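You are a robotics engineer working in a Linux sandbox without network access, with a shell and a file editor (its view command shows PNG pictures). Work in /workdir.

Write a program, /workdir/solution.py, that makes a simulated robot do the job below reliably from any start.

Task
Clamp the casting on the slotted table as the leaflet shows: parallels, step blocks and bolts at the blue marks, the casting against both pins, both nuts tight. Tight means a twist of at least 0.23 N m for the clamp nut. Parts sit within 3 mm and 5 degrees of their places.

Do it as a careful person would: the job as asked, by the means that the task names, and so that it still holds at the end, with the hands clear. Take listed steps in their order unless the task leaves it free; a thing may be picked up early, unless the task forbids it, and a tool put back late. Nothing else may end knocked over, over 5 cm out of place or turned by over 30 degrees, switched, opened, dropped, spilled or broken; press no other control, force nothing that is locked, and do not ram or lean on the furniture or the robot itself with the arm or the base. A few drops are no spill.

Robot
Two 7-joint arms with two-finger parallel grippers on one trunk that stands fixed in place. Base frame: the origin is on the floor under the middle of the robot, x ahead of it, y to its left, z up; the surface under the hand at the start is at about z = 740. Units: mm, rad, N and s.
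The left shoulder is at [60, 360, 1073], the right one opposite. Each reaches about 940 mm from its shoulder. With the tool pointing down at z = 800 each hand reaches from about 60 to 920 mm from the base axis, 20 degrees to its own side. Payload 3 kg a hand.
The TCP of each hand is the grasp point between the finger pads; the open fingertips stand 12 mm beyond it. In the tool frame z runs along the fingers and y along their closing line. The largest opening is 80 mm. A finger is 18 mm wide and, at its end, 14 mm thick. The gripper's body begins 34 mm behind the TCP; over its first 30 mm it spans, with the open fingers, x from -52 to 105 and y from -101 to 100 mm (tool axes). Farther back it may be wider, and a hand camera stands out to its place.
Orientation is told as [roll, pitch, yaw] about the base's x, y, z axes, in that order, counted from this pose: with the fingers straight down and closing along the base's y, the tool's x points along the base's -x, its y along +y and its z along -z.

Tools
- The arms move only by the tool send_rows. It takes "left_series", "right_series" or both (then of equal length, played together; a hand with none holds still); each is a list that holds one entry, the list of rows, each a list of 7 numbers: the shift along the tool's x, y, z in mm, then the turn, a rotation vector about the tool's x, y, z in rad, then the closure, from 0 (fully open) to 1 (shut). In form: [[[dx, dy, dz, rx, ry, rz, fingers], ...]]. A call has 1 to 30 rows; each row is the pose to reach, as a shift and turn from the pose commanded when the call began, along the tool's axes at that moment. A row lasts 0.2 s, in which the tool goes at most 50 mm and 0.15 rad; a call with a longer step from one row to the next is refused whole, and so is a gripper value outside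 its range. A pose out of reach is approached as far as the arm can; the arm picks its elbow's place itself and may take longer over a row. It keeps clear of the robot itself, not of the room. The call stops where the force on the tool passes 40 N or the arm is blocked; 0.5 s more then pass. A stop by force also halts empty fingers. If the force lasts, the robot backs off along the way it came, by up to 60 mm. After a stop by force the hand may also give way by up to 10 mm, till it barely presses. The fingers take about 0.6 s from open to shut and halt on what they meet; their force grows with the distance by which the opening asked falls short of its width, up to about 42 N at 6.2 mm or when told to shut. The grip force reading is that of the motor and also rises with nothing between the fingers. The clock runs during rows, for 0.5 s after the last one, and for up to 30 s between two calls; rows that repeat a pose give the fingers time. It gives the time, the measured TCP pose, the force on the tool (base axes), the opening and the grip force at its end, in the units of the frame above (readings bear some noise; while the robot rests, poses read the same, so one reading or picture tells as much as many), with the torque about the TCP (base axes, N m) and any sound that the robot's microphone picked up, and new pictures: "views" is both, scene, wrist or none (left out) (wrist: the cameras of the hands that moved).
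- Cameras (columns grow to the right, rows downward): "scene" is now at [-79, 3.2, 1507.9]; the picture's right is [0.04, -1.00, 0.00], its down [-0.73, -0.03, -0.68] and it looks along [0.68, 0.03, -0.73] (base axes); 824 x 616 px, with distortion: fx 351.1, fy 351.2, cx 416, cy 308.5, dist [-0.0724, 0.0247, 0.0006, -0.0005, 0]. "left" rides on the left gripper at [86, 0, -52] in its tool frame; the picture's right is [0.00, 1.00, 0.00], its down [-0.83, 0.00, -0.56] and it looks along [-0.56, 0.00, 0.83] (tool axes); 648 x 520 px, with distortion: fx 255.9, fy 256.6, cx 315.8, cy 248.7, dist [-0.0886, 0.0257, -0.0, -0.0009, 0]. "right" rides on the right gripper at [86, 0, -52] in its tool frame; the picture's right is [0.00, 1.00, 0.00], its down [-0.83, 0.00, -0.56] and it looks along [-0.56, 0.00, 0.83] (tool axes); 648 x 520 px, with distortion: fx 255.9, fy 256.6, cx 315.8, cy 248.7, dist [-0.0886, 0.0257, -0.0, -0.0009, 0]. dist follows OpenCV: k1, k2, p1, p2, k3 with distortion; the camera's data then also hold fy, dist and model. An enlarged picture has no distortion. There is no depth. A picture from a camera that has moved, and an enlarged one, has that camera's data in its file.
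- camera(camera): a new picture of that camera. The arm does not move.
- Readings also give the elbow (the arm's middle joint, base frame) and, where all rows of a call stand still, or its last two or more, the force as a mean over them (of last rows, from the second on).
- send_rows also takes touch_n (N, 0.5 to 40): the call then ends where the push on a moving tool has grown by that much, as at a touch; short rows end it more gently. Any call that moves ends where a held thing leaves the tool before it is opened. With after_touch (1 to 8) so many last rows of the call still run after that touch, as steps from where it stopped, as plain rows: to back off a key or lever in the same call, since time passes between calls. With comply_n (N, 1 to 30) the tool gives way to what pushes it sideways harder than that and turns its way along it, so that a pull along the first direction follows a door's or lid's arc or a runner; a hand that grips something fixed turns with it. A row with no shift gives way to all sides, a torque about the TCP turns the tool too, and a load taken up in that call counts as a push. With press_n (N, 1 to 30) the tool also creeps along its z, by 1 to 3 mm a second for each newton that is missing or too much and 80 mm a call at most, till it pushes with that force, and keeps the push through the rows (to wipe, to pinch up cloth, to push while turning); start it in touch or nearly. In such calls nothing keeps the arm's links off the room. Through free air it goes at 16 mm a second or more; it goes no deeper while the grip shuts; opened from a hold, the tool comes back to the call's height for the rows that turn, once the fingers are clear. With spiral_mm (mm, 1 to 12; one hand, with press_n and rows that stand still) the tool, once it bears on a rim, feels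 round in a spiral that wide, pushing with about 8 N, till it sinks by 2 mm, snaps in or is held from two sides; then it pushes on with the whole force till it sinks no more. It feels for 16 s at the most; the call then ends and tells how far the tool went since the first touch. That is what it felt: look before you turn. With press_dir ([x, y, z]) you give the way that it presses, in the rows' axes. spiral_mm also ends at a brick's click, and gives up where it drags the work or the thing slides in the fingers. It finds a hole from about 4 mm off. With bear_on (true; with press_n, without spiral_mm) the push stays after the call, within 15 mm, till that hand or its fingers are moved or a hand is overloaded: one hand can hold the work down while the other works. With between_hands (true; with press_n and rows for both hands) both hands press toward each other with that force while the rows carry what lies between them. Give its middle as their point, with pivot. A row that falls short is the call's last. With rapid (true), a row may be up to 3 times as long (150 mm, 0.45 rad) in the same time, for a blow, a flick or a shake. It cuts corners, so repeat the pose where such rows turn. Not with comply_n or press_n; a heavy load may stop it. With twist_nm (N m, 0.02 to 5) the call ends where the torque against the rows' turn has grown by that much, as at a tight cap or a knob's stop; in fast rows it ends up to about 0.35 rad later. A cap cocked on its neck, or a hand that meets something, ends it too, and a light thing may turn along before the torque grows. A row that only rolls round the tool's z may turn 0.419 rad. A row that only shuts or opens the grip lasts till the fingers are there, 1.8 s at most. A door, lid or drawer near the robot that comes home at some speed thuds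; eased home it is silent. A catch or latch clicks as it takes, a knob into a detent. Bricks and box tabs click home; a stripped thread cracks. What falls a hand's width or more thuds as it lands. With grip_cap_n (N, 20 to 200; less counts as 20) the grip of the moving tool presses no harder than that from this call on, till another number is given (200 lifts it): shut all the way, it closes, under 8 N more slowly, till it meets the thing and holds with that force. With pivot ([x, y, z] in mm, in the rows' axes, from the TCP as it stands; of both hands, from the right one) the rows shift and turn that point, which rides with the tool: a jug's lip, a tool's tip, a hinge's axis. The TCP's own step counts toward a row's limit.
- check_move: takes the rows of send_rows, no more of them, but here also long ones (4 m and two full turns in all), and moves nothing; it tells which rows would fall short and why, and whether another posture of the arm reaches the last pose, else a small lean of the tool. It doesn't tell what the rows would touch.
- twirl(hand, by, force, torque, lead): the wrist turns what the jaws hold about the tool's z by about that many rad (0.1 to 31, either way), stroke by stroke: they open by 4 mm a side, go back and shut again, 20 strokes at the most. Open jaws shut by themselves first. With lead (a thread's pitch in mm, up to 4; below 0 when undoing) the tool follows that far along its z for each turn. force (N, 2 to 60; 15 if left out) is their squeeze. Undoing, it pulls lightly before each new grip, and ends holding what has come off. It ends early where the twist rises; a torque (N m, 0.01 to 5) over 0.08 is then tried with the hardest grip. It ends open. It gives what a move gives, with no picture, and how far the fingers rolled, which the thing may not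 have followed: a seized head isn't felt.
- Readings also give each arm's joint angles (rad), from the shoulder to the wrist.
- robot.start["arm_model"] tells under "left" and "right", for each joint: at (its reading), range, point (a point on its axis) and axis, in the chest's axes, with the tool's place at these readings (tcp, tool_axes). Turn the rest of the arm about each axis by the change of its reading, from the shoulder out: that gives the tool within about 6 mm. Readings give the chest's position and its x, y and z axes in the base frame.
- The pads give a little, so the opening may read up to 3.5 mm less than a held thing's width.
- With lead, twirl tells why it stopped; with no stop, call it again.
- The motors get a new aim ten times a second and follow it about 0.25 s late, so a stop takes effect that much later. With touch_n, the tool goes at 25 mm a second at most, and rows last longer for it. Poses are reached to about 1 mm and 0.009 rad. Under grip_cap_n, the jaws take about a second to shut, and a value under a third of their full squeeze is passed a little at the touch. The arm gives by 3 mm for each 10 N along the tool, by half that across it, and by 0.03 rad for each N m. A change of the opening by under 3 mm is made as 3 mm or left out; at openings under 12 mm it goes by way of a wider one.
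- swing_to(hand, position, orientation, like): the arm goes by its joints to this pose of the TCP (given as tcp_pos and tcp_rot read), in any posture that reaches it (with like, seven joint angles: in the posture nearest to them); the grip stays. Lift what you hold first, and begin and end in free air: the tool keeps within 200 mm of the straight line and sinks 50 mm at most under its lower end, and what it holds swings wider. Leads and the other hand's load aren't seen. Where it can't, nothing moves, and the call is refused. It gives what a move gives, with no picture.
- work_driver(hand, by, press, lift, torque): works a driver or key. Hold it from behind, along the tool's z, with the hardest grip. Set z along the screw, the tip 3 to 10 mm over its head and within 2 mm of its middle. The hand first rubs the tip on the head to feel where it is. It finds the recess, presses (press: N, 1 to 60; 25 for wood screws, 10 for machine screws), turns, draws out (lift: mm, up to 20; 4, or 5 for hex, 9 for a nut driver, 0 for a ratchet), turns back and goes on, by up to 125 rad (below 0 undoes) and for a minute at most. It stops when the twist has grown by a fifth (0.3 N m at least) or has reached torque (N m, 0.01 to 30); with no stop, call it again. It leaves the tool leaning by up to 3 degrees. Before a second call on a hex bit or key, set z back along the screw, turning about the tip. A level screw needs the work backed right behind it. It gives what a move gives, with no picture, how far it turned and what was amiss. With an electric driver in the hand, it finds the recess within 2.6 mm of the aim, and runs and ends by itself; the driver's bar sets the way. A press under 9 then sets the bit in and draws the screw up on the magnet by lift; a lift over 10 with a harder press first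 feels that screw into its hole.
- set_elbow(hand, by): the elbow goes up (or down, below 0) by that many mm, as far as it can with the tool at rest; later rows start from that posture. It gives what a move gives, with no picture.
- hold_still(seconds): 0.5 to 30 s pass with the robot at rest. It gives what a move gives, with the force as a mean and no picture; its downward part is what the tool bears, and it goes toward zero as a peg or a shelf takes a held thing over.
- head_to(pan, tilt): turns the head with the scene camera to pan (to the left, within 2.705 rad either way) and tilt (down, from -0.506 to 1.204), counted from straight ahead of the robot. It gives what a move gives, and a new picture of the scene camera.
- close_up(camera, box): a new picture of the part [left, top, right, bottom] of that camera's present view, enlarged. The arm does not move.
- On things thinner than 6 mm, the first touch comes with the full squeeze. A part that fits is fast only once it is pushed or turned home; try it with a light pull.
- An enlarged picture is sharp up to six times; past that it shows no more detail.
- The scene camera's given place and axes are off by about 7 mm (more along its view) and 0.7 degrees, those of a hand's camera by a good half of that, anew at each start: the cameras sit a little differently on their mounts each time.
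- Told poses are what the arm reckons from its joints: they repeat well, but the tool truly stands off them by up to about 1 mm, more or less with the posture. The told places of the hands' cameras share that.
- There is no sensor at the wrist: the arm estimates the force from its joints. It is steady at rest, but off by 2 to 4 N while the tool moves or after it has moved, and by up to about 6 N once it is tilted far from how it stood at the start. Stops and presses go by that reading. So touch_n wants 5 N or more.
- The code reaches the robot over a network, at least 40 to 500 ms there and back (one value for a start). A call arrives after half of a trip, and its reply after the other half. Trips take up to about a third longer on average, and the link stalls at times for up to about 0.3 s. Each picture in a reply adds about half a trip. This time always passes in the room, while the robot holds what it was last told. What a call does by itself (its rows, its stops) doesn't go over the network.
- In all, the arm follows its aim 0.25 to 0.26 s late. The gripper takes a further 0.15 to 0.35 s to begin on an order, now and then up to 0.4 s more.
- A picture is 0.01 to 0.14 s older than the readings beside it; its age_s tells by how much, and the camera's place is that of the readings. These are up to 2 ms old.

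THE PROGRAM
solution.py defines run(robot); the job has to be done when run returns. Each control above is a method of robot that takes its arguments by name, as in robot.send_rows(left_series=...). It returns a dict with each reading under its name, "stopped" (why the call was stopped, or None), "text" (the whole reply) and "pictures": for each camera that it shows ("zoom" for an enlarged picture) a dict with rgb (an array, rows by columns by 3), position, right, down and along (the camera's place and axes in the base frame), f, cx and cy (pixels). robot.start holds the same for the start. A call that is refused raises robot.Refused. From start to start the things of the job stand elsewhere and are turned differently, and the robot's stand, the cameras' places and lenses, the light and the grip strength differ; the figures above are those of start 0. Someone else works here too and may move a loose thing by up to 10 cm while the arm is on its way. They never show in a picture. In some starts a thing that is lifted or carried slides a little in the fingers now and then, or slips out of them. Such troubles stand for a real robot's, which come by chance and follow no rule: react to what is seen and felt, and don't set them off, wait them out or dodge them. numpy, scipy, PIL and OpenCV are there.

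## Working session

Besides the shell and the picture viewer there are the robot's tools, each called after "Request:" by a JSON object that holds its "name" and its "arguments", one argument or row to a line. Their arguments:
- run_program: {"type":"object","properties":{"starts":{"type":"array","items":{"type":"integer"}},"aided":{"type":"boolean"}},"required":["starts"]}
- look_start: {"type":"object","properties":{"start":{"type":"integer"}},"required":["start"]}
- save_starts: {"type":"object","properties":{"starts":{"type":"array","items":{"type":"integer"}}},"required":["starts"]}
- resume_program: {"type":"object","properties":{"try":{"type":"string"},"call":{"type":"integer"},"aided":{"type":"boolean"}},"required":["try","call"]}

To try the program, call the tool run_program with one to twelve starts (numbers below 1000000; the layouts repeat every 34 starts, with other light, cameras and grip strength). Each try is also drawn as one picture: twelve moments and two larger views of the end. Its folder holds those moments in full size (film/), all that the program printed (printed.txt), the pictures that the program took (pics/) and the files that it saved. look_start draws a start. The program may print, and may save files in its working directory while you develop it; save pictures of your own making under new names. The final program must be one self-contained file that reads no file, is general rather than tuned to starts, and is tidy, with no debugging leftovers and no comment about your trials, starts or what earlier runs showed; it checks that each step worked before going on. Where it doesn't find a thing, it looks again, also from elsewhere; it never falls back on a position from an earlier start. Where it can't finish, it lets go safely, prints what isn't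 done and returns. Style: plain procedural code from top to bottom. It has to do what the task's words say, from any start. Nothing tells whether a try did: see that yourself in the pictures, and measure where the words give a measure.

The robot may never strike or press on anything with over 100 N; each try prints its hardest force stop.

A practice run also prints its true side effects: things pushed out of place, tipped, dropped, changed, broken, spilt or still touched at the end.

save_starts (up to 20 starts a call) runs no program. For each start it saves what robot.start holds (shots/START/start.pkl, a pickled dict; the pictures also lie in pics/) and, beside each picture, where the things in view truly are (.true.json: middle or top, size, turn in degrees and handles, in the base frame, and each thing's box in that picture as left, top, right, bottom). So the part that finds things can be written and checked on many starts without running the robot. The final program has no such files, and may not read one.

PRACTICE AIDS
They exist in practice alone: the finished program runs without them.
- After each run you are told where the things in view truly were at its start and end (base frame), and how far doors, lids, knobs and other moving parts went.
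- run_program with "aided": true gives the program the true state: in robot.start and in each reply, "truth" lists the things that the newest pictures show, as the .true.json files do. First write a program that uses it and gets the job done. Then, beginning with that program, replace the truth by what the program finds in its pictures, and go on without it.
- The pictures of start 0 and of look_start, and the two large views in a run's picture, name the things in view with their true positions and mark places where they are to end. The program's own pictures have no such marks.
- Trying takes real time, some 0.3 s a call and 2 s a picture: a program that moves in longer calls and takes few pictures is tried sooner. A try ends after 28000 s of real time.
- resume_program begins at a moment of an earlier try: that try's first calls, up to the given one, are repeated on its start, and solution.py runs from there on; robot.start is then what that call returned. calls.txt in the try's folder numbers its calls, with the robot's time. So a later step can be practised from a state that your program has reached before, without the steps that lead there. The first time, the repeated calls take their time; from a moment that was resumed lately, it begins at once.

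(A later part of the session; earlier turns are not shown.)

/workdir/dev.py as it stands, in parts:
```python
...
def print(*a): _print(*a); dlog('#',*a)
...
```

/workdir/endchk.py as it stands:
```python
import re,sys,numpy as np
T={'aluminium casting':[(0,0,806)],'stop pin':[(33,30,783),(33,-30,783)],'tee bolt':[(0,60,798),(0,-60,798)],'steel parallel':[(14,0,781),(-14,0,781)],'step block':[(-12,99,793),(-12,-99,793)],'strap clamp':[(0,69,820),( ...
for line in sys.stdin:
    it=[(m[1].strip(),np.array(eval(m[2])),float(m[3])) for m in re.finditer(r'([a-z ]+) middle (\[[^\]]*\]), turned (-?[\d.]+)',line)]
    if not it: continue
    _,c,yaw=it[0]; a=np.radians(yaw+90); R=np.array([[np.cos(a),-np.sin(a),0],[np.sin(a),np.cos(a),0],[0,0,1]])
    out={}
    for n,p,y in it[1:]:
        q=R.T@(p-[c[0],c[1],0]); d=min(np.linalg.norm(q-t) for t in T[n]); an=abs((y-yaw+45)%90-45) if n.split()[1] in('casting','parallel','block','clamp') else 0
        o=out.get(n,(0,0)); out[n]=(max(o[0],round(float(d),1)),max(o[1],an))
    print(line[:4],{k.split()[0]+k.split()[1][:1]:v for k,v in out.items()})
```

View /workdir/runs/036_start33/film.png

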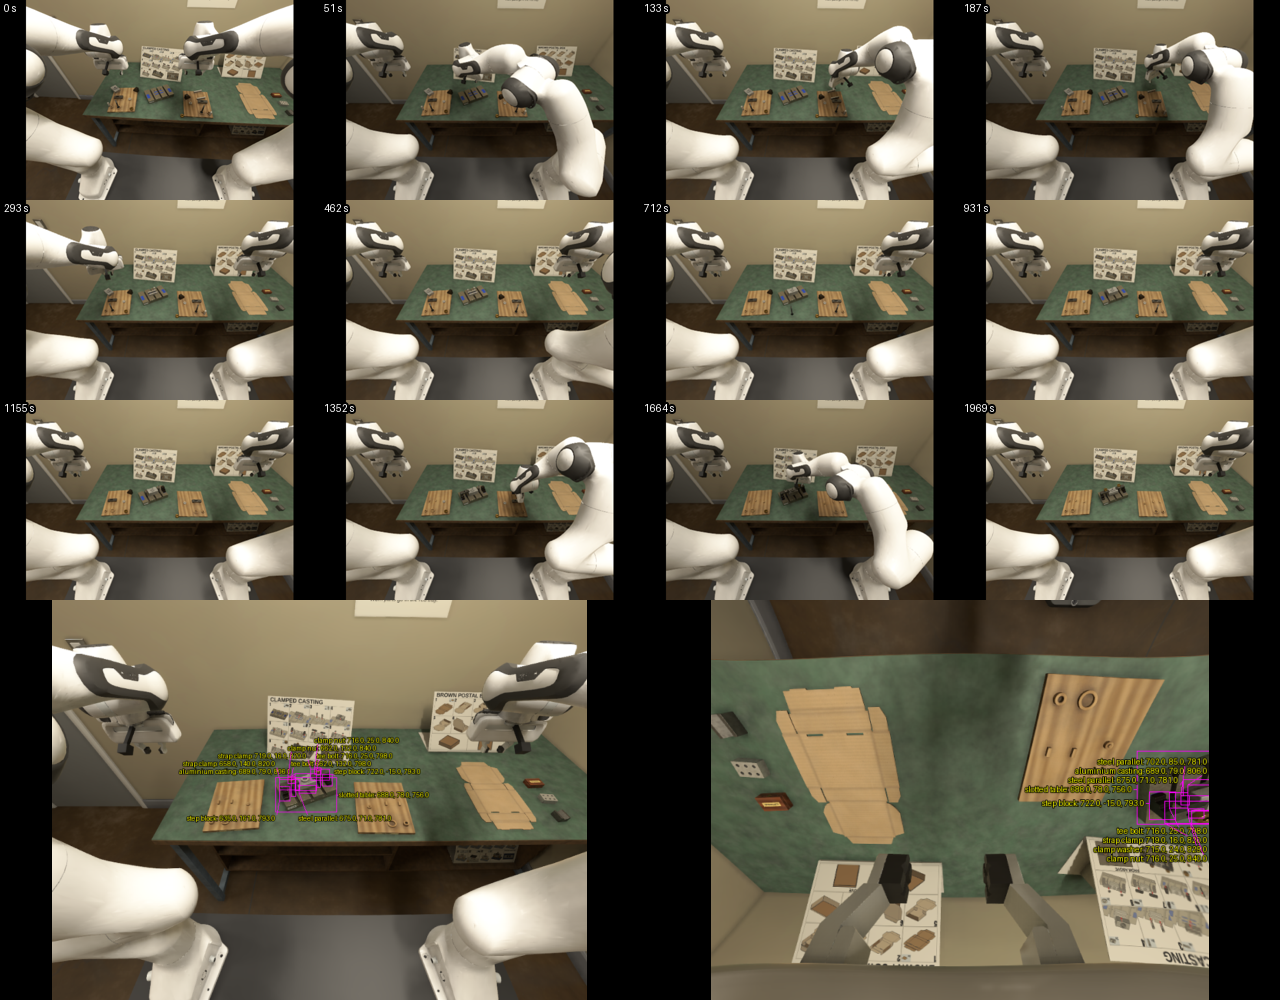

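Request:
{"name": "run_program", "arguments": {
  "starts": [162,204,207,211,214,217,220,224,226,235]
}}

```text
start 162: the program ran to its end; ended at 1434 s after 831 calls; force stops 0; side effects: none; picture: runs/039_start162/film.png
truly, at the start (base frame, mm): slotted table middle [770.0, 82.0, 756.0], turned -86.0 degrees; aluminium casting middle [881.0, 427.0, 764.0], turned -93.0 degrees; stop pin middle [661.0, 441.0, 775.0], turned 132.0 degrees; tee bolt middle [627.0, 374.0, 796.0], turned -87.0 degrees; steel parallel middle [913.0, -259.0, 749.0], turned -46.0 degrees; step block middle [884.0, 308.0, 769.0], turned -41.0 degrees; strap clamp middle [731.0, 399.0, 766.0], turned -87.0 degrees; clamp washer middle [716.0, 298.0, 762.0], turned -87.0 degrees; stop pin middle [617.0, -314.0, 775.0], turned -36.0 degrees; tee bolt middle [630.0, -240.0, 796.0], turned -90.0 degrees; steel parallel middle [783.0, -277.0, 761.0], turned -64.0 degrees; step block middle [845.0, -80.0, 767.0], turned -149.0 degrees; strap clamp middle [735.0, -260.0, 766.0], turned -90.0 degrees; clamp washer middle [715.0, -160.0, 762.0], turned -90.0 degrees; clamp nut middle [634.0, 288.0, 760.0], turned 45.0 degrees; clamp nut middle [642.0, -80.0, 748.0], turned 7.0 degrees
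truly, at the end (base frame, mm): slotted table middle [770.0, 82.0, 756.0], turned -86.0 degrees; aluminium casting middle [770.0, 82.0, 806.0], turned -86.0 degrees; stop pin middle [801.0, 114.0, 783.0], turned 128.0 degrees; tee bolt middle [765.0, 142.0, 798.0], turned -92.0 degrees; steel parallel middle [755.0, 81.0, 781.0], turned -86.0 degrees; step block middle [751.0, 179.0, 793.0], turned -86.0 degrees; strap clamp middle [765.0, 149.0, 820.0], turned 93.0 degrees; clamp washer middle [766.0, 142.0, 829.0], turned -97.0 degrees; stop pin middle [805.0, 54.0, 783.0], turned -30.0 degrees; tee bolt middle [773.0, 22.0, 798.0], turned -91.0 degrees; steel parallel middle [784.0, 83.0, 781.0], turned -86.0 degrees; step block middle [764.0, -18.0, 793.0], turned -86.0 degrees; strap clamp middle [774.0, 12.0, 820.0], turned -86.0 degrees; clamp washer middle [773.0, 22.0, 829.0], turned -65.0 degrees; clamp nut middle [765.0, 142.0, 840.0], turned 170.0 degrees; clamp nut middle [773.0, 22.0, 840.0], turned 179.0 degrees
Mishap: the parallel is not where it was.
The casting is clamped.

start 204: the program ran to its end; ended at 1562 s after 756 calls; force stops 0; side effects: none; picture: runs/039_start204/film.png
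truly, at the start (base frame, mm): slotted table middle [654.0, 73.0, 756.0], turned -76.0 degrees; aluminium casting middle [788.0, 477.0, 764.0], turned 18.0 degrees; stop pin middle [577.0, 510.0, 763.0], turned 59.0 degrees; tee bolt middle [557.0, 392.0, 796.0], turned -97.0 degrees; steel parallel middle [814.0, -295.0, 757.0], turned -169.0 degrees; step block middle [688.0, 278.0, 773.0], turned -176.0 degrees; strap clamp middle [664.0, 399.0, 766.0], turned -97.0 degrees; clamp washer middle [631.0, 302.0, 762.0], turned -97.0 degrees; stop pin middle [477.0, -298.0, 763.0], turned 46.0 degrees; tee bolt middle [551.0, -241.0, 796.0], turned -90.0 degrees; steel parallel middle [727.0, -279.0, 761.0], turned -146.0 degrees; step block middle [701.0, -168.0, 773.0], turned 148.0 degrees; strap clamp middle [656.0, -260.0, 766.0], turned -90.0 degrees; clamp washer middle [636.0, -160.0, 762.0], turned -90.0 degrees; clamp nut middle [497.0, 372.0, 754.0], turned 73.0 degrees; clamp nut middle [580.0, -97.0, 754.0], turned -51.0 degrees
truly, at the end (base frame, mm): slotted table middle [654.0, 73.0, 756.0], turned -76.0 degrees; aluminium casting middle [655.0, 73.0, 806.0], turned -76.0 degrees; stop pin middle [680.0, 110.0, 783.0], turned 59.0 degrees; tee bolt middle [640.0, 131.0, 798.0], turned -172.0 degrees; steel parallel middle [668.0, 76.0, 781.0], turned -76.0 degrees; step block middle [619.0, 167.0, 793.0], turned -76.0 degrees; strap clamp middle [638.0, 140.0, 820.0], turned 102.0 degrees; clamp washer middle [640.0, 132.0, 829.0], turned -142.0 degrees; stop pin middle [694.0, 52.0, 783.0], turned 39.0 degrees; tee bolt middle [668.0, 15.0, 798.0], turned -81.0 degrees; steel parallel middle [640.0, 70.0, 781.0], turned -76.0 degrees; step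 block middle [667.0, -26.0, 793.0], turned -76.0 degrees; strap clamp middle [670.0, 6.0, 820.0], turned -75.0 degrees; clamp washer middle [668.0, 14.0, 829.0], turned -77.0 degrees; clamp nut middle [640.0, 131.0, 840.0], turned -126.0 degrees; clamp nut middle [668.0, 15.0, 840.0], turned 22.0 degrees
The casting is clamped.

start 207: the program ran to its end; ended at 1444 s after 838 calls; force stops 0; side effects: none; picture: runs/039_start207/film.png
truly, at the start (base frame, mm): slotted table middle [615.0, 53.0, 756.0], turned -90.0 degrees; aluminium casting middle [742.0, 281.0, 764.0], turned 109.0 degrees; stop pin middle [504.0, 436.0, 763.0], turned -73.0 degrees; tee bolt middle [480.0, 330.0, 796.0], turned -90.0 degrees; steel parallel middle [690.0, -365.0, 761.0], turned 100.0 degrees; step block middle [635.0, 213.0, 773.0], turned 22.0 degrees; strap clamp middle [585.0, 350.0, 766.0], turned -90.0 degrees; clamp washer middle [565.0, 250.0, 762.0], turned -90.0 degrees; stop pin middle [551.0, -360.0, 775.0], turned -156.0 degrees; tee bolt middle [483.0, -329.0, 796.0], turned -82.0 degrees; steel parallel middle [644.0, -348.0, 761.0], turned 96.0 degrees; step block middle [687.0, -138.0, 761.0], turned -90.0 degrees; strap clamp middle [590.0, -335.0, 766.0], turned -82.0 degrees; clamp washer middle [557.0, -238.0, 762.0], turned -82.0 degrees; clamp nut middle [490.0, 260.0, 760.0], turned -90.0 degrees; clamp nut middle [441.0, -121.0, 748.0], turned 165.0 degrees
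truly, at the end (base frame, mm): slotted table middle [615.0, 53.0, 756.0], turned -90.0 degrees; aluminium casting middle [615.0, 53.0, 806.0], turned 90.0 degrees; stop pin middle [648.0, 83.0, 783.0], turned -68.0 degrees; tee bolt middle [615.0, 112.0, 798.0], turned -96.0 degrees; step block middle [603.0, 152.0, 793.0], turned -90.0 degrees; strap clamp middle [616.0, 121.0, 820.0], turned 89.0 degrees; clamp washer middle [615.0, 112.0, 829.0], turned -116.0 degrees; stop pin middle [648.0, 23.0, 783.0], turned -157.0 degrees; tee bolt middle [615.0, -7.0, 798.0], turned -95.0 degrees; steel parallel middle [601.0, 52.0, 781.0], turned 90.0 degrees; step block middle [603.0, -47.0, 793.0], turned -90.0 degrees; strap clamp middle [614.0, -17.0, 820.0], turned -90.0 degrees; clamp washer middle [614.0, -8.0, 829.0], turned -23.0 degrees; clamp nut middle [615.0, 112.0, 840.0], turned 37.0 degrees; clamp nut middle [615.0, -7.0, 840.0], turned -47.0 degrees; clamp parts board middle [580.0, 305.0, 752.0], turned -90.0 degrees
Mishap: the parallel is not where it was.
Mishap: the casting slipped.
Mishap: the left bolt does not sit in its place.
Mishap: the left bolt does not sit in its place.
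The casting is clamped.

start 211: the program ran to its end; ended at 1455 s after 820 calls; force stops 0; side effects: none; picture: runs/039_start211/film.png
truly, at the start (base frame, mm): slotted table middle [636.0, -88.0, 756.0], turned -71.0 degrees; aluminium casting middle [685.0, 348.0, 764.0], turned 124.0 degrees; stop pin middle [563.0, 379.0, 763.0], turned -81.0 degrees; tee bolt middle [524.0, 202.0, 796.0], turned -80.0 degrees; steel parallel middle [791.0, -416.0, 749.0], turned -81.0 degrees; step block middle [701.0, 140.0, 773.0], turned 172.0 degrees; strap clamp middle [624.0, 239.0, 766.0], turned -80.0 degrees; clamp washer middle [622.0, 138.0, 762.0], turned -80.0 degrees; stop pin middle [461.0, -411.0, 763.0], turned -94.0 degrees; tee bolt middle [509.0, -388.0, 796.0], turned -94.0 degrees; steel parallel middle [678.0, -449.0, 761.0], turned 76.0 degrees; step block middle [682.0, -314.0, 773.0], turned 117.0 degrees; strap clamp middle [612.0, -415.0, 766.0], turned -94.0 degrees; clamp washer middle [599.0, -314.0, 762.0], turned -94.0 degrees; clamp nut middle [570.0, 185.0, 760.0], turned 170.0 degrees; clamp nut middle [460.0, -310.0, 752.0], turned -92.0 degrees
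truly, at the end (base frame, mm): slotted table middle [636.0, -88.0, 756.0], turned -71.0 degrees; aluminium casting middle [636.0, -87.0, 806.0], turned 109.0 degrees; stop pin middle [658.0, -49.0, 783.0], turned -116.0 degrees; tee bolt middle [616.0, -32.0, 798.0], turned -76.0 degrees; steel parallel middle [623.0, -93.0, 781.0], turned -71.0 degrees; step block middle [658.0, -185.0, 793.0], turned -70.0 degrees; strap clamp middle [614.0, -24.0, 820.0], turned 109.0 degrees; clamp washer middle [616.0, -31.0, 829.0], turned -137.0 degrees; stop pin middle [678.0, -105.0, 783.0], turned -71.0 degrees; tee bolt middle [656.0, -145.0, 798.0], turned -76.0 degrees; steel parallel middle [649.0, -83.0, 781.0], turned 110.0 degrees; step block middle [592.0, 1.0, 793.0], turned -71.0 degrees; strap clamp middle [659.0, -154.0, 820.0], turned -68.0 degrees; clamp washer middle [656.0, -145.0, 829.0], turned -105.0 degrees; clamp nut middle [616.0, -32.0, 840.0], turned -75.0 degrees; clamp nut middle [656.0, -145.0, 840.0], turned 77.0 degrees
Mishap: the bolt does not go into its slot.
The casting is clamped.

start 214: the program ran to its end; ended at 1218 s after 705 calls; force stops 0; side effects: none; picture: runs/039_start214/film.png
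truly, at the start (base frame, mm): slotted table middle [677.0, -10.0, 756.0], turned -83.0 degrees; aluminium casting middle [753.0, 334.0, 768.0], turned 27.0 degrees; stop pin middle [545.0, 387.0, 763.0], turned 47.0 degrees; tee bolt middle [550.0, 267.0, 796.0], turned -89.0 degrees; steel parallel middle [866.0, -370.0, 756.0], turned -167.0 degrees; step block middle [787.0, 180.0, 773.0], turned 39.0 degrees; strap clamp middle [655.0, 288.0, 766.0], turned -89.0 degrees; clamp washer middle [636.0, 188.0, 762.0], turned -89.0 degrees; stop pin middle [635.0, -391.0, 775.0], turned 143.0 degrees; tee bolt middle [605.0, -316.0, 796.0], turned -98.0 degrees; steel parallel middle [759.0, -381.0, 761.0], turned 117.0 degrees; step block middle [778.0, -271.0, 773.0], turned -131.0 degrees; strap clamp middle [706.0, -351.0, 766.0], turned -98.0 degrees; clamp washer middle [701.0, -249.0, 762.0], turned -98.0 degrees; clamp nut middle [540.0, 188.0, 760.0], turned -173.0 degrees; clamp nut middle [512.0, -304.0, 748.0], turned -159.0 degrees
truly, at the end (base frame, mm): slotted table middle [677.0, -10.0, 756.0], turned -83.0 degrees; aluminium casting middle [678.0, -10.0, 806.0], turned -82.0 degrees; stop pin middle [707.0, 24.0, 783.0], turned 53.0 degrees; tee bolt middle [669.0, 49.0, 798.0], turned -88.0 degrees; steel parallel middle [663.0, -12.0, 781.0], turned -82.0 degrees; step block middle [653.0, 88.0, 793.0], turned -83.0 degrees; strap clamp middle [669.0, 58.0, 820.0], turned 97.0 degrees; clamp washer middle [670.0, 49.0, 829.0], turned -120.0 degrees; stop pin middle [714.0, -36.0, 783.0], turned 165.0 degrees; tee bolt middle [684.0, -70.0, 798.0], turned -88.0 degrees; steel parallel middle [693.0, -8.0, 781.0], turned -82.0 degrees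; step block middle [679.0, -111.0, 793.0], turned -83.0 degrees; strap clamp middle [686.0, -80.0, 820.0], turned -82.0 degrees; clamp washer middle [684.0, -70.0, 829.0], turned -80.0 degrees; clamp nut middle [684.0, -70.0, 840.0], turned -50.0 degrees; clamp nut middle [669.0, 49.0, 840.0], turned 7.0 degrees
The casting is clamped.

start 217: the program ran to its end; ended at 3038 s after 1623 calls; force stops 0; side effects: clamping nut1 on the floor; picture: runs/039_start217/film.png
truly, at the start (base frame, mm): slotted table middle [583.0, 20.0, 756.0], turned -77.0 degrees; aluminium casting middle [722.0, 368.0, 768.0], turned 164.0 degrees; stop pin middle [481.0, 437.0, 775.0], turned 108.0 degrees; tee bolt middle [505.0, 394.0, 796.0], turned -107.0 degrees; steel parallel middle [722.0, -332.0, 761.0], turned 87.0 degrees; step block middle [685.0, 228.0, 773.0], turned -172.0 degrees; strap clamp middle [611.0, 381.0, 766.0], turned -107.0 degrees; clamp washer middle [562.0, 292.0, 762.0], turned -107.0 degrees; stop pin middle [405.0, -396.0, 763.0], turned 33.0 degrees; tee bolt middle [494.0, -301.0, 796.0], turned -89.0 degrees; steel parallel middle [667.0, -290.0, 761.0], turned -132.0 degrees; step block middle [672.0, -214.0, 773.0], turned 108.0 degrees; strap clamp middle [600.0, -319.0, 766.0], turned -89.0 degrees; clamp washer middle [578.0, -220.0, 762.0], turned -89.0 degrees; clamp nut middle [465.0, 273.0, 760.0], turned -37.0 degrees; clamp nut middle [406.0, -209.0, 748.0], turned -128.0 degrees
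truly, at the end (base frame, mm): slotted table middle [583.0, 20.0, 756.0], turned -77.0 degrees; aluminium casting middle [583.0, 21.0, 806.0], turned 103.0 degrees; stop pin middle [609.0, 57.0, 783.0], turned 87.0 degrees; tee bolt middle [569.0, 79.0, 797.0], turned -167.0 degrees; steel parallel middle [596.0, 24.0, 781.0], turned 103.0 degrees; step block middle [549.0, 115.0, 793.0], turned -77.0 degrees; strap clamp middle [568.0, 88.0, 820.0], turned 102.0 degrees; clamp washer middle [570.0, 79.0, 829.0], turned -173.0 degrees; stop pin middle [622.0, -2.0, 783.0], turned 46.0 degrees; tee bolt middle [596.0, -38.0, 798.0], turned -83.0 degrees; steel parallel middle [570.0, 17.0, 781.0], turned -77.0 degrees; step block middle [592.0, -80.0, 793.0], turned -78.0 degrees; strap clamp middle [598.0, -47.0, 820.0], turned -78.0 degrees; clamp washer middle [596.0, -39.0, 829.0], turned -77.0 degrees; clamp nut middle [596.0, -38.0, 840.0], turned 75.0 degrees; clamp parts board middle [593.0, 340.0, 752.0], turned -107.0 degrees
Mishap: the nut slipped.
Mishap: no nut was found.
Mishap: no nut was found.
Mishap: no nut was found.
Mishap: no nut was found.
Mishap: no nut was found.
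Mishap: no nut was found.
Mishap: no nut was found.
Giving up: too many mishaps.
Not done: the left nut is not in its place.

start 220: the program ran to its end; ended at 1463 s after 831 calls; force stops 0; side effects: none; picture: runs/039_start220/film.png
truly, at the start (base frame, mm): slotted table middle [673.0, 40.0, 756.0], turned -103.0 degrees; aluminium casting middle [709.0, 397.0, 768.0], turned 136.0 degrees; stop pin middle [575.0, 452.0, 763.0], turned 60.0 degrees; tee bolt middle [510.0, 336.0, 796.0], turned -93.0 degrees; steel parallel middle [808.0, -281.0, 745.0], turned 92.0 degrees; step block middle [718.0, 293.0, 773.0], turned -20.0 degrees; strap clamp middle [616.0, 351.0, 766.0], turned -93.0 degrees; clamp washer middle [591.0, 252.0, 762.0], turned -93.0 degrees; stop pin middle [562.0, -366.0, 775.0], turned -126.0 degrees; tee bolt middle [541.0, -333.0, 796.0], turned -77.0 degrees; steel parallel middle [706.0, -315.0, 761.0], turned -77.0 degrees; step block middle [698.0, -172.0, 773.0], turned 161.0 degrees; strap clamp middle [648.0, -329.0, 766.0], turned -77.0 degrees; clamp washer middle [606.0, -236.0, 762.0], turned -77.0 degrees; clamp nut middle [512.0, 297.0, 760.0], turned 78.0 degrees; clamp nut middle [545.0, -172.0, 748.0], turned 41.0 degrees
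truly, at the end (base frame, mm): slotted table middle [673.0, 40.0, 756.0], turned -103.0 degrees; aluminium casting middle [674.0, 41.0, 806.0], turned 77.0 degrees; stop pin middle [712.0, 62.0, 783.0], turned 50.0 degrees; tee bolt middle [686.0, 99.0, 798.0], turned -108.0 degrees; steel parallel middle [658.0, 44.0, 781.0], turned -103.0 degrees; step block middle [640.0, -54.0, 793.0], turned -102.0 degrees; strap clamp middle [688.0, 107.0, 820.0], turned 77.0 degrees; clamp washer middle [686.0, 99.0, 829.0], turned -108.0 degrees; stop pin middle [699.0, 4.0, 783.0], turned -30.0 degrees; tee bolt middle [661.0, -18.0, 798.0], turned 72.0 degrees; steel parallel middle [687.0, 37.0, 781.0], turned -103.0 degrees; step block middle [682.0, 139.0, 793.0], turned -103.0 degrees; strap clamp middle [658.0, -28.0, 820.0], turned -103.0 degrees; clamp washer middle [661.0, -18.0, 829.0], turned -32.0 degrees; clamp nut middle [686.0, 99.0, 840.0], turned -113.0 degrees; clamp nut middle [661.0, -18.0, 840.0], turned 123.0 degrees
Mishap: the fingers met something at the parallel.
The casting is clamped.

start 224: the program ran to its end; ended at 1548 s after 864 calls; force stops 0; side effects: none; picture: runs/039_start224/film.png
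truly, at the start (base frame, mm): slotted table middle [777.0, -14.0, 756.0], turned -115.0 degrees; aluminium casting middle [850.0, 433.0, 764.0], turned 71.0 degrees; stop pin middle [545.0, 386.0, 763.0], turned 105.0 degrees; tee bolt middle [663.0, 297.0, 796.0], turned -83.0 degrees; steel parallel middle [914.0, -403.0, 749.0], turned 163.0 degrees; step block middle [850.0, 205.0, 773.0], turned -65.0 degrees; strap clamp middle [765.0, 330.0, 766.0], turned -83.0 degrees; clamp washer middle [757.0, 229.0, 762.0], turned -83.0 degrees; stop pin middle [670.0, -373.0, 775.0], turned 175.0 degrees; tee bolt middle [607.0, -326.0, 796.0], turned -99.0 degrees; steel parallel middle [784.0, -336.0, 761.0], turned 42.0 degrees; step block middle [811.0, -264.0, 773.0], turned 110.0 degrees; strap clamp middle [708.0, -362.0, 766.0], turned -99.0 degrees; clamp washer middle [704.0, -260.0, 762.0], turned -99.0 degrees; clamp nut middle [617.0, 246.0, 754.0], turned -128.0 degrees; clamp nut middle [615.0, -224.0, 760.0], turned 34.0 degrees
truly, at the end (base frame, mm): slotted table middle [777.0, -14.0, 756.0], turned -115.0 degrees; aluminium casting middle [777.0, -15.0, 806.0], turned 65.0 degrees; stop pin middle [820.0, -1.0, 783.0], turned 87.0 degrees; tee bolt middle [802.0, 40.0, 798.0], turned -121.0 degrees; steel parallel middle [790.0, -20.0, 781.0], turned -115.0 degrees; step block middle [809.0, 80.0, 793.0], turned -116.0 degrees; strap clamp middle [806.0, 47.0, 820.0], turned 63.0 degrees; clamp washer middle [803.0, 40.0, 829.0], turned -101.0 degrees; stop pin middle [794.0, -55.0, 783.0], turned -177.0 degrees; tee bolt middle [751.0, -68.0, 798.0], turned -120.0 degrees; steel parallel middle [764.0, -8.0, 781.0], turned 65.0 degrees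; step block middle [724.0, -99.0, 793.0], turned -115.0 degrees; strap clamp middle [747.0, -76.0, 820.0], turned -116.0 degrees; clamp washer middle [751.0, -68.0, 829.0], turned -69.0 degrees; clamp nut middle [802.0, 40.0, 840.0], turned 135.0 degrees; clamp nut middle [751.0, -68.0, 840.0], turned 175.0 degrees
The casting is clamped.

start 226: the program ran to its end; ended at 1534 s after 846 calls; force stops 0; side effects: none; picture: runs/039_start226/film.png
truly, at the start (base frame, mm): slotted table middle [643.0, -70.0, 756.0], turned -88.0 degrees; aluminium casting middle [666.0, 297.0, 768.0], turned 130.0 degrees; stop pin middle [498.0, 357.0, 763.0], turned 166.0 degrees; tee bolt middle [479.0, 234.0, 796.0], turned -86.0 degrees; steel parallel middle [783.0, -447.0, 745.0], turned -68.0 degrees; step block middle [679.0, 183.0, 773.0], turned 52.0 degrees; strap clamp middle [583.0, 260.0, 766.0], turned -86.0 degrees; clamp washer middle [569.0, 159.0, 762.0], turned -86.0 degrees; stop pin middle [391.0, -422.0, 763.0], turned -132.0 degrees; tee bolt middle [520.0, -432.0, 796.0], turned -81.0 degrees; steel parallel middle [686.0, -426.0, 761.0], turned -81.0 degrees; step block middle [701.0, -252.0, 761.0], turned 100.0 degrees; strap clamp middle [627.0, -436.0, 766.0], turned -81.0 degrees; clamp washer middle [592.0, -340.0, 762.0], turned -81.0 degrees; clamp nut middle [521.0, 133.0, 760.0], turned 166.0 degrees; clamp nut middle [509.0, -212.0, 748.0], turned -106.0 degrees
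truly, at the end (base frame, mm): slotted table middle [643.0, -70.0, 756.0], turned -88.0 degrees; aluminium casting middle [643.0, -70.0, 806.0], turned 92.0 degrees; stop pin middle [677.0, -99.0, 783.0], turned 160.0 degrees; tee bolt middle [641.0, -10.0, 798.0], turned -94.0 degrees; steel parallel middle [629.0, -70.0, 781.0], turned 92.0 degrees; step block middle [628.0, 29.0, 793.0], turned -89.0 degrees; strap clamp middle [641.0, -1.0, 820.0], turned 92.0 degrees; clamp washer middle [642.0, -10.0, 829.0], turned -113.0 degrees; stop pin middle [675.0, -39.0, 783.0], turned -127.0 degrees; tee bolt middle [646.0, -130.0, 798.0], turned -93.0 degrees; steel parallel middle [657.0, -68.0, 781.0], turned -88.0 degrees; step block middle [635.0, -170.0, 793.0], turned -88.0 degrees; strap clamp middle [646.0, -140.0, 820.0], turned -88.0 degrees; clamp washer middle [646.0, -130.0, 829.0], turned -84.0 degrees; clamp nut middle [641.0, -10.0, 840.0], turned -71.0 degrees; clamp nut middle [646.0, -130.0, 840.0], turned 34.0 degrees
Mishap: the parallel slipped.
Mishap: the block is not where it was.
The casting is clamped.

start 235: the program ran to its end; ended at 1408 s after 781 calls; force stops 0; side effects: none; picture: runs/039_start235/film.png
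truly, at the start (base frame, mm): slotted table middle [739.0, 73.0, 756.0], turned -79.0 degrees; aluminium casting middle [751.0, 484.0, 765.0], turned 90.0 degrees; stop pin middle [533.0, 518.0, 763.0], turned -1.0 degrees; tee bolt middle [562.0, 395.0, 796.0], turned -94.0 degrees; steel parallel middle [849.0, -228.0, 761.0], turned 175.0 degrees; step block middle [763.0, 315.0, 773.0], turned -53.0 degrees; strap clamp middle [668.0, 407.0, 766.0], turned -94.0 degrees; clamp washer middle [640.0, 309.0, 762.0], turned -94.0 degrees; stop pin middle [502.0, -271.0, 763.0], turned 176.0 degrees; tee bolt middle [618.0, -270.0, 796.0], turned -79.0 degrees; steel parallel middle [773.0, -232.0, 761.0], turned 69.0 degrees; step block middle [813.0, -106.0, 773.0], turned 139.0 degrees; strap clamp middle [725.0, -270.0, 766.0], turned -79.0 degrees; clamp washer middle [687.0, -175.0, 762.0], turned -79.0 degrees; clamp nut middle [557.0, 348.0, 760.0], turned 26.0 degrees; clamp nut middle [620.0, -143.0, 760.0], turned -168.0 degrees
truly, at the end (base frame, mm): slotted table middle [739.0, 73.0, 756.0], turned -79.0 degrees; aluminium casting middle [739.0, 73.0, 806.0], turned 101.0 degrees; stop pin middle [766.0, 109.0, 783.0], turned -12.0 degrees; tee bolt middle [727.0, 132.0, 798.0], turned -85.0 degrees; steel parallel middle [752.0, 77.0, 781.0], turned 101.0 degrees; step block middle [708.0, 168.0, 793.0], turned -79.0 degrees; strap clamp middle [726.0, 140.0, 820.0], turned 101.0 degrees; clamp washer middle [727.0, 132.0, 829.0], turned -114.0 degrees; stop pin middle [777.0, 50.0, 783.0], turned -126.0 degrees; tee bolt middle [750.0, 14.0, 798.0], turned -84.0 degrees; steel parallel middle [724.0, 72.0, 781.0], turned 101.0 degrees;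 step block middle [746.0, -27.0, 793.0], turned -80.0 degrees; strap clamp middle [751.0, 5.0, 820.0], turned -80.0 degrees; clamp washer middle [749.0, 14.0, 829.0], turned -55.0 degrees; clamp nut middle [727.0, 132.0, 840.0], turned 108.0 degrees; clamp nut middle [750.0, 14.0, 840.0], turned -23.0 degrees
Mishap: the parallel is not where it was.
The casting is clamped.
```

```bash
cd /workdir; cp solution.py solution_039.py; cp -r src src_bak39; python3 endchk.py <<'E'
162: slotted table middle [770.0, 82.0, 756.0], turned -86.0 degrees; aluminium casting middle [770.0, 82.0, 806.0], turned -86.0 degrees; stop pin middle [801.0, 114.0, 783.0], turned 128.0 degrees; tee bolt middle [765.0, 142.0, 798.0], turned -92.0 degrees; steel parallel middle [755.0, 81.0, 781.0], turned -86.0 degrees; step block middle [751.0, 179.0, 793.0], turned -86.0 degrees; strap clamp middle [765.0, 149.0, 820.0], turned 93.0 degrees; clamp washer middle [766.0, 142.0, 829.0], turned -97.0 degrees; stop pin middle [805.0, 54.0, 783.0], turned -30.0 degrees; tee bolt middle [773.0, 22.0, 798.0], turned -91.0 degrees; steel parallel middle [784.0, 83.0, 781.0], turned -86.0 degrees; step block middle [764.0, -18.0, 793.0], turned -86.0 degrees; strap clamp middle [774.0, 12.0, 820.0], turned -86.0 degrees; clamp washer middle [773.0, 22.0, 829.0], turned -65.0 degrees; clamp nut middle [765.0, 142.0, 840.0], turned 170.0 degrees; clamp nut middle [773.0, 22.0, 840.0], turned 179.0 degrees
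204: slotted table middle [654.0, 73.0, 756.0], turned -76.0 degrees; aluminium casting middle [655.0, 73.0, 806.0], turned -76.0 degrees; stop pin middle [680.0, 110.0, 783.0], turned 59.0 degrees; tee bolt middle [640.0, 131.0, 798.0], turned -172.0 degrees; steel parallel middle [668.0, 76.0, 781.0], turned -76.0 degrees; step block middle [619.0, 167.0, 793.0], turned -76.0 degrees; strap clamp middle [638.0, 140.0, 820.0], turned 102.0 degrees; clamp washer middle [640.0, 132.0, 829.0], turned -142.0 degrees; stop pin middle [694.0, 52.0, 783.0], turned 39.0 degrees; tee bolt middle [668.0, 15.0, 798.0], turned -81.0 degrees; steel parallel middle [640.0, 70.0, 781.0], turned -76.0 degrees; step block middle [667.0, -26.0, 793.0], turned -76.0 degrees; strap clamp middle [670.0, 6.0, 820.0], turned -75.0 degrees; clamp washer middle [668.0, 14.0, 829.0], turned -77.0 degrees; clamp nut middle [640.0, 131.0, 840.0], turned -126.0 degrees; clamp nut middle [668.0, 15.0, 840.0], turned 22.0 degrees
207: slotted table middle [615.0, 53.0, 756.0], turned -90.0 degrees; aluminium casting middle [615.0, 53.0, 806.0], turned 90.0 degrees; stop pin middle [648.0, 83.0, 783.0], turned -68.0 degrees; tee bolt middle [615.0, 112.0, 798.0], turned -96.0 degrees; step block middle [603.0, 152.0, 793.0], turned -90.0 degrees; strap clamp middle [616.0, 121.0, 820.0], turned 89.0 degrees; clamp washer middle [615.0, 112.0, 829.0], turned -116.0 degrees; stop pin middle [648.0, 23.0, 783.0], turned -157.0 degrees; tee bolt middle [615.0, -7.0, 798.0], turned -95.0 degrees; steel parallel middle [601.0, 52.0, 781.0], turned 90.0 degrees; step block middle [603.0, -47.0, 793.0], turned -90.0 degrees; strap clamp middle [614.0, -17.0, 820.0], turned -90.0 degrees; clamp washer middle [614.0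, -8.0, 829.0], turned -23.0 degrees; clamp nut middle [615.0, 112.0, 840.0], turned 37.0 degrees; clamp nut middle [615.0, -7.0, 840.0], turned -47.0 degrees
211: slotted table middle [636.0, -88.0, 756.0], turned -71.0 degrees; aluminium casting middle [636.0, -87.0, 806.0], turned 109.0 degrees; stop pin middle [658.0, -49.0, 783.0], turned -116.0 degrees; tee bolt middle [616.0, -32.0, 798.0], turned -76.0 degrees; steel parallel middle [623.0, -93.0, 781.0], turned -71.0 degrees; step block middle [658.0, -185.0, 793.0], turned -70.0 degrees; strap clamp middle [614.0, -24.0, 820.0], turned 109.0 degrees; clamp washer middle [616.0, -31.0, 829.0], turned -137.0 degrees; stop pin middle [678.0, -105.0, 783.0], turned -71.0 degrees; tee bolt middle [656.0, -145.0, 798.0], turned -76.0 degrees; steel parallel middle [649.0, -83.0, 781.0], turned 110.0 degrees; step block middle [592.0, 1.0, 793.0], turned -71.0 degrees; strap clamp middle [659.0, -154.0, 820.0], turned -68.0 degrees; clamp washer middle [656.0, -145.0, 829.0], turned -105.0 degrees; clamp nut middle [616.0, -32.0, 840.0], turned -75.0 degrees; clamp nut middle [656.0, -145.0, 840.0], turned 77.0 degrees
214: slotted table middle [677.0, -10.0, 756.0], turned -83.0 degrees; aluminium casting middle [678.0, -10.0, 806.0], turned -82.0 degrees; stop pin middle [707.0, 24.0, 783.0], turned 53.0 degrees; tee bolt middle [669.0, 49.0, 798.0], turned -88.0 degrees; steel parallel middle [663.0, -12.0, 781.0], turned -82.0 degrees; step block middle [653.0, 88.0, 793.0], turned -83.0 degrees; strap clamp middle [669.0, 58.0, 820.0], turned 97.0 degrees; clamp washer middle [670.0, 49.0, 829.0], turned -120.0 degrees; stop pin middle [714.0, -36.0, 783.0], turned 165.0 degrees; tee bolt middle [684.0, -70.0, 798.0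], turned -88.0 degrees; steel parallel middle [693.0, -8.0, 781.0], turned -82.0 degrees; step block middle [679.0, -111.0, 793.0], turned -83.0 degrees; strap clamp middle [686.0, -80.0, 820.0], turned -82.0 degrees; clamp washer middle [684.0, -70.0, 829.0], turned -80.0 degrees; clamp nut middle [684.0, -70.0, 840.0], turned -50.0 degrees; clamp nut middle [669.0, 49.0, 840.0], turned 7.0 degrees
220: slotted table middle [673.0, 40.0, 756.0], turned -103.0 degrees; aluminium casting middle [674.0, 41.0, 806.0], turned 77.0 degrees; stop pin middle [712.0, 62.0, 783.0], turned 50.0 degrees; tee bolt middle [686.0, 99.0, 798.0], turned -108.0 degrees; steel parallel middle [658.0, 44.0, 781.0], turned -103.0 degrees; step block middle [640.0, -54.0, 793.0], turned -102.0 degrees; strap clamp middle [688.0, 107.0, 820.0], turned 77.0 degrees; clamp washer middle [686.0, 99.0, 829.0], turned -108.0 degrees; stop pin middle [699.0, 4.0, 783.0], turned -30.0 degrees; tee bolt middle [661.0, -18.0, 798.0], turned 72.0 degrees; steel parallel middle [687.0, 37.0, 781.0], turned -103.0 degrees; step block middle [682.0, 139.0, 793.0], turned -103.0 degrees; strap clamp middle [658.0, -28.0, 820.0], turned -103.0 degrees; clamp washer middle [661.0, -18.0, 829.0], turned -32.0 degrees; clamp nut middle [686.0, 99.0, 840.0], turned -113.0 degrees; clamp nut middle [661.0, -18.0, 840.0], turned 123.0 degrees
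224: slotted table middle [777.0, -14.0, 756.0], turned -115.0 degrees; aluminium casting middle [777.0, -15.0, 806.0], turned 65.0 degrees; stop pin middle [820.0, -1.0, 783.0], turned 87.0 degrees; tee bolt middle [802.0, 40.0, 798.0], turned -121.0 degrees; steel parallel middle [790.0, -20.0, 781.0], turned -115.0 degrees; step block middle [809.0, 80.0, 793.0], turned -116.0 degrees; strap clamp middle [806.0, 47.0, 820.0], turned 63.0 degrees; clamp washer middle [803.0, 40.0, 829.0], turned -101.0 degrees; stop pin middle [794.0, -55.0, 783.0], turned -177.0 degrees; tee bolt middle [751.0, -68.0, 798.0], turned -120.0 degrees; steel parallel middle [764.0, -8.0, 781.0], turned 65.0 degrees; step block middle [724.0, -99.0, 793.0], turned -115.0 degrees; strap clamp middle [747.0, -76.0, 820.0], turned -116.0 degrees; clamp washer middle [751.0, -68.0, 829.0], turned -69.0 degrees; clamp nut middle [802.0, 40.0, 840.0], turned 135.0 degrees; clamp nut middle [751.0, -68.0, 840.0], turned 175.0 degrees
226: slotted table middle [643.0, -70.0, 756.0], turned -88.0 degrees; aluminium casting middle [643.0, -70.0, 806.0], turned 92.0 degrees; stop pin middle [677.0, -99.0, 783.0], turned 160.0 degrees; tee bolt middle [641.0, -10.0, 798.0], turned -94.0 degrees; steel parallel middle [629.0, -70.0, 781.0], turned 92.0 degrees; step block middle [628.0, 29.0, 793.0], turned -89.0 degrees; strap clamp middle [641.0, -1.0, 820.0], turned 92.0 degrees; clamp washer middle [642.0, -10.0, 829.0], turned -113.0 degrees; stop pin middle [675.0, -39.0, 783.0], turned -127.0 degrees; tee bolt middle [646.0, -130.0, 798.0], turned -93.0 degrees; steel parallel middle [657.0, -68.0, 781.0], turned -88.0 degrees; step block middle [635.0, -170.0, 793.0], turned -88.0 degrees; strap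 clamp middle [646.0, -140.0, 820.0], turned -88.0 degrees; clamp washer middle [646.0, -130.0, 829.0], turned -84.0 degrees; clamp nut middle [641.0, -10.0, 840.0], turned -71.0 degrees; clamp nut middle [646.0, -130.0, 840.0], turned 34.0 degrees
235: slotted table middle [739.0, 73.0, 756.0], turned -79.0 degrees; aluminium casting middle [739.0, 73.0, 806.0], turned 101.0 degrees; stop pin middle [766.0, 109.0, 783.0], turned -12.0 degrees; tee bolt middle [727.0, 132.0, 798.0], turned -85.0 degrees; steel parallel middle [752.0, 77.0, 781.0], turned 101.0 degrees; step block middle [708.0, 168.0, 793.0], turned -79.0 degrees; strap clamp middle [726.0, 140.0, 820.0], turned 101.0 degrees; clamp washer middle [727.0, 132.0, 829.0], turned -114.0 degrees; stop pin middle [777.0, 50.0, 783.0], turned -126.0 degrees; tee bolt middle [750.0, 14.0, 798.0], turned -84.0 degrees; steel parallel middle [724.0, 72.0, 781.0], turned 101.0 degrees; step block middle [746.0, -27.0, 793.0], turned -80.0 degrees; strap clamp middle [751.0, 5.0, 820.0], turned -80.0 degrees; clamp washer middle [749.0, 14.0, 829.0], turned -55.0 degrees; clamp nut middle [727.0, 132.0, 840.0], turned 108.0 degrees; clamp nut middle [750.0, 14.0, 840.0], turned -23.0 degrees
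E
grep -n close_up runs/039_start217/calls.txt | awk '{printf "%s ", $1}' | sed 's/[0-9]*://g' | cut -c1-700; echo; grep close_up runs/039_start207/calls.txt | awk '{printf "%s ", $1}'
```

```text
162: {'aluminiumc': (0, 0), 'stopp': (0.4, 0), 'teeb': (1.2, 0), 'steelp': (1.0, 0), 'stepb': (1.0, 0), 'strapc': (1.8, 1.0), 'clampw': (1.2, 0), 'clampn': (1.2, 0)}
204: {'aluminiumc': (1.0, 0), 'stopp': (1.2, 0), 'teeb': (0.6, 0), 'steelp': (0.6, 0), 'stepb': (1.0, 0), 'strapc': (0.7, 2.0), 'clampw': (0.9, 0), 'clampn': (0.6, 0)}
207: {'aluminiumc': (0, 0), 'stopp': (0, 0), 'teeb': (1.0, 0), 'stepb': (1.0, 0), 'strapc': (1.4, 1.0), 'clampw': (1.4, 0), 'steelp': (1.0, 0), 'clampn': (1.0, 0)}
211: {'aluminiumc': (1.0, 0), 'stopp': (1.2, 0), 'teeb': (0.9, 0), 'steelp': (0.5, 1.0), 'stepb': (1.2, 1.0), 'strapc': (1.3, 3.0), 'clampw': (0.5, 0), 'clampn': (0.9, 0)}
214: {'aluminiumc': (1.0, 1.0), 'stopp': (0.9, 0), 'teeb': (0.9, 0), 'steelp': (2.1, 1.0), 'stepb': (2.2, 0), 'strapc': (1.6, 1.0), 'clampw': (0.6, 0), 'clampn': (0.9, 0)}
220: {'aluminiumc': (1.4, 0), 'stopp': (0.9, 0), 'teeb': (1.6, 0), 'steelp': (1.6, 0), 'stepb': (1.6, 1.0), 'strapc': (0.9, 0), 'clampw': (1.6, 0), 'clampn': (1.6, 0)}
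224: {'aluminiumc': (1.0, 0), 'stopp': (0.5, 0), 'teeb': (0.7, 0), 'steelp': (0.3, 0), 'stepb': (1.3, 1.0), 'strapc': (1.5, 2.0), 'clampw': (0.7, 0), 'clampn': (0.7, 0)}
226: {'aluminiumc': (0, 0), 'stopp': (0.2, 0), 'teeb': (0.9, 0), 'steelp': (1.5, 0), 'stepb': (0.8, 1.0), 'strapc': (1.2, 0), 'clampw': (1.1, 0), 'clampn': (0.9, 0)}
235: {'aluminiumc': (0, 0), 'stopp': (0.4, 0), 'teeb': (0.6, 0), 'steelp': (2.1, 0), 'stepb': (0.5, 1.0), 'strapc': (1.2, 1.0), 'clampw': (1.5, 0), 'clampn': (0.6, 0)}
8 11 14 17 20 25 28 31 34 37 40 43 46 51 54 59 62 66 73 80 85 88 92 99 108 113 116 120 127 137 142 145 149 156 166 171 174 178 185 197 202 205 209 216 232 237 240 244 251 268 273 276 280 288 297 302 305 309 316 325 330 333 337 345 355 360 363 367 374 384 389 392 396 403 412 417 420 424 431 440 445 448 452 463 466 469 472 477 480 484 491 597 600 605 608 611 614 619 622 625 628 631 634 639 642 647 650 655 658 663 666 671 674 677 680 685 688 691 694 697 700 705 708 713 716 721 724 729 732 736 739 742 745 750 753 756 759 762 765 768 771 776 779 782 785 788 791 796 799 804 807 812 815 820 823 828 831 834 837 842 845 848 851 854 857 862 865 870 873 878 881 886 889 893 896 899 902 907 910 913 916 9

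8 11 14 17 20 25 28 31 34 37 40 43 46 51 54 59 62 66 73 82 87 90 94 98 101 104 107 112 115 119 126 135 140 143 147 154 164 169 172 176 183 193 198 201 205 222 225 228 231 236 239 243 250 262 267 270 274 281 298 302 305 308 311 316 319 322 325 329 337 341 344 347 350 355 358 361 364 368 376 381 384 388 395 412 417 420 424 431 440 445 448 452 459 468 473 476 480 488 498 503 506 510 517 527 532 535 539 546 553 558 561 565 572 581 586 589 593 600 703 706 711 714 718 725 826 829 832 835 
```

```bash
cd /workdir && cmp solution.py solution_039.py && echo same && wc solution.py && python3 -c "import ast;ast.parse(open('solution.py').read());print('ok')" && ls && ls -d tries/039* 2>/dev/null; cat pm.py
```

```text
same
 2049 12865 99921 solution.py
ok
bak
body.py
body_survey.py
build.sh
cal0.pkl
cal0.py
cal1.py
dev.py
devutil.py
e1.py
e2.py
e3.py
e4.py
ed.py
endchk.py
far0.txt
l.txt
lg.sh
lib0.py
lm.py
m.png
m2.png
m3.png
mc.py
mc2.py
mc3.py
meas.py
meas2.py
mont.py
o1.txt
o2.txt
off.py
pics
pm.py
replay.py
runs
shots
show.py
solution.py
solution_036.py
solution_039.py
src
src_bak25
src_bak27
src_bak29
src_bak31
src_bak32
src_bak34
src_bak35
src_bak39
start0
summ.py
t1.py
t10.py
t11.py
t12.py
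t13.py
t14.py
t15.py
t15a.out
t15b.out
t16.py
t17.py
t18.py
t19.py
t2.py
t20.pkl
t20.py
t21.py
t22.py
t23.py
t24.py
t25.py
t26.py
t27.py
t28.pkl
t28.py
t29.py
t3.py
t30.py
t31.py
t32.py
t33.py
t34.py
t35.py
t35_src.pkl
t35_src_bak29.pkl
t35a.out
t35b.out
t36.py
t37.py
t38.py
t39.py
t4.py
t40.py
t41.py
t42.py
t43.py
t44.py
t45.py
t46.py
t47.py
t48.py
t49.py
t5.py
t6.py
t7.py
t8.out
t8.py
t9.py
import sys,glob,cv2,numpy as np
run=sys.argv[1]; cols=int(sys.argv[2]); sc=float(sys.argv[3]); ims=[]
for n in sys.argv[4:]:
    f=sorted(glob.glob(f'/workdir/runs/{run}/pics/{int(n):03d}_*.png'))[0]; im=cv2.resize(cv2.imread(f)[::-1,::-1],(int(648*sc),int(520*sc)),interpolation=cv2.INTER_AREA)
    cv2.putText(im,n,(4,16),0,.6,(255,255,255),2); ims.append(im)
while len(ims)%cols: ims.append(ims[0]*0)
cv2.imwrite('/workdir/m.png',np.vstack([np.hstack(ims[i:i+cols]) for i in range(0,len(ims),cols)]))
```

```bash
cd /workdir && ls runs | grep ^039 && tail -40 runs/039_start217/printed.txt; ls runs/039_start217; sed -n 595,630p runs/039_start217/calls.txt | cut -c1-220; python3 pm.py 039_start217 3 0.7 608 611 614 619 622
```

```text
039_start162
039_start204
039_start207
039_start211
039_start214
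039_start217
039_start220
039_start224
039_start226
039_start235
Mishap: the nut slipped.
Mishap: no nut was found.
Mishap: no nut was found.
Mishap: no nut was found.
Mishap: no nut was found.
Mishap: no nut was found.
Mishap: no nut was found.
Mishap: no nut was found.
Giving up: too many mishaps.
Not done: the left nut is not in its place.
calls.txt
film
film.png
pics
printed.txt
solution.py
595 1099.1 s check_move
596 1101.2 s send_rows
597 1101.3 s close_up
598 1101.5 s check_move
599 1105.3 s send_rows
600 1105.4 s close_up
601 1110.4 s send_rows
602 1111.4 s swing_to
603 1111.6 s check_move
604 1114.4 s send_rows
605 1114.5 s close_up
606 1114.7 s check_move
607 1118.0 s send_rows
608 1118.1 s close_up
609 1118.6 s check_move
610 1122.6 s send_rows
611 1122.7 s close_up
612 1122.9 s check_move
613 1126.1 s send_rows
614 1126.2 s close_up
615 1130.8 s send_rows
616 1131.8 s swing_to
617 1131.9 s check_move
618 1134.9 s send_rows
619 1135.0 s close_up
620 1135.2 s check_move
621 1138.5 s send_rows
622 1138.5 s close_up
623 1139.0 s check_move
624 1142.3 s send_rows
625 1142.4 s close_up
626 1142.6 s check_move
627 1146.6 s send_rows
628 1146.7 s close_up
629 1167.9 s check_move
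630 1170.5 s send_rowsTraceback (most recent call last):
  File "/workdir/pm.py", line 4, in <module>
    f=sorted(glob.glob(f'/workdir/runs/{run}/pics/{int(n):03d}_*.png'))[0]; im=cv2.resize(cv2.imread(f)[::-1,::-1],(int(648*sc),int(520*sc)),interpolation=cv2.INTER_AREA)
      ~~~~~~~~~~~~~~~~~~~~~~~~~~~~~~~~~~~~~~~~~~~~~~~~~~~~~~~~~~~~~~~~~^^^
IndexError: list index out of range
```

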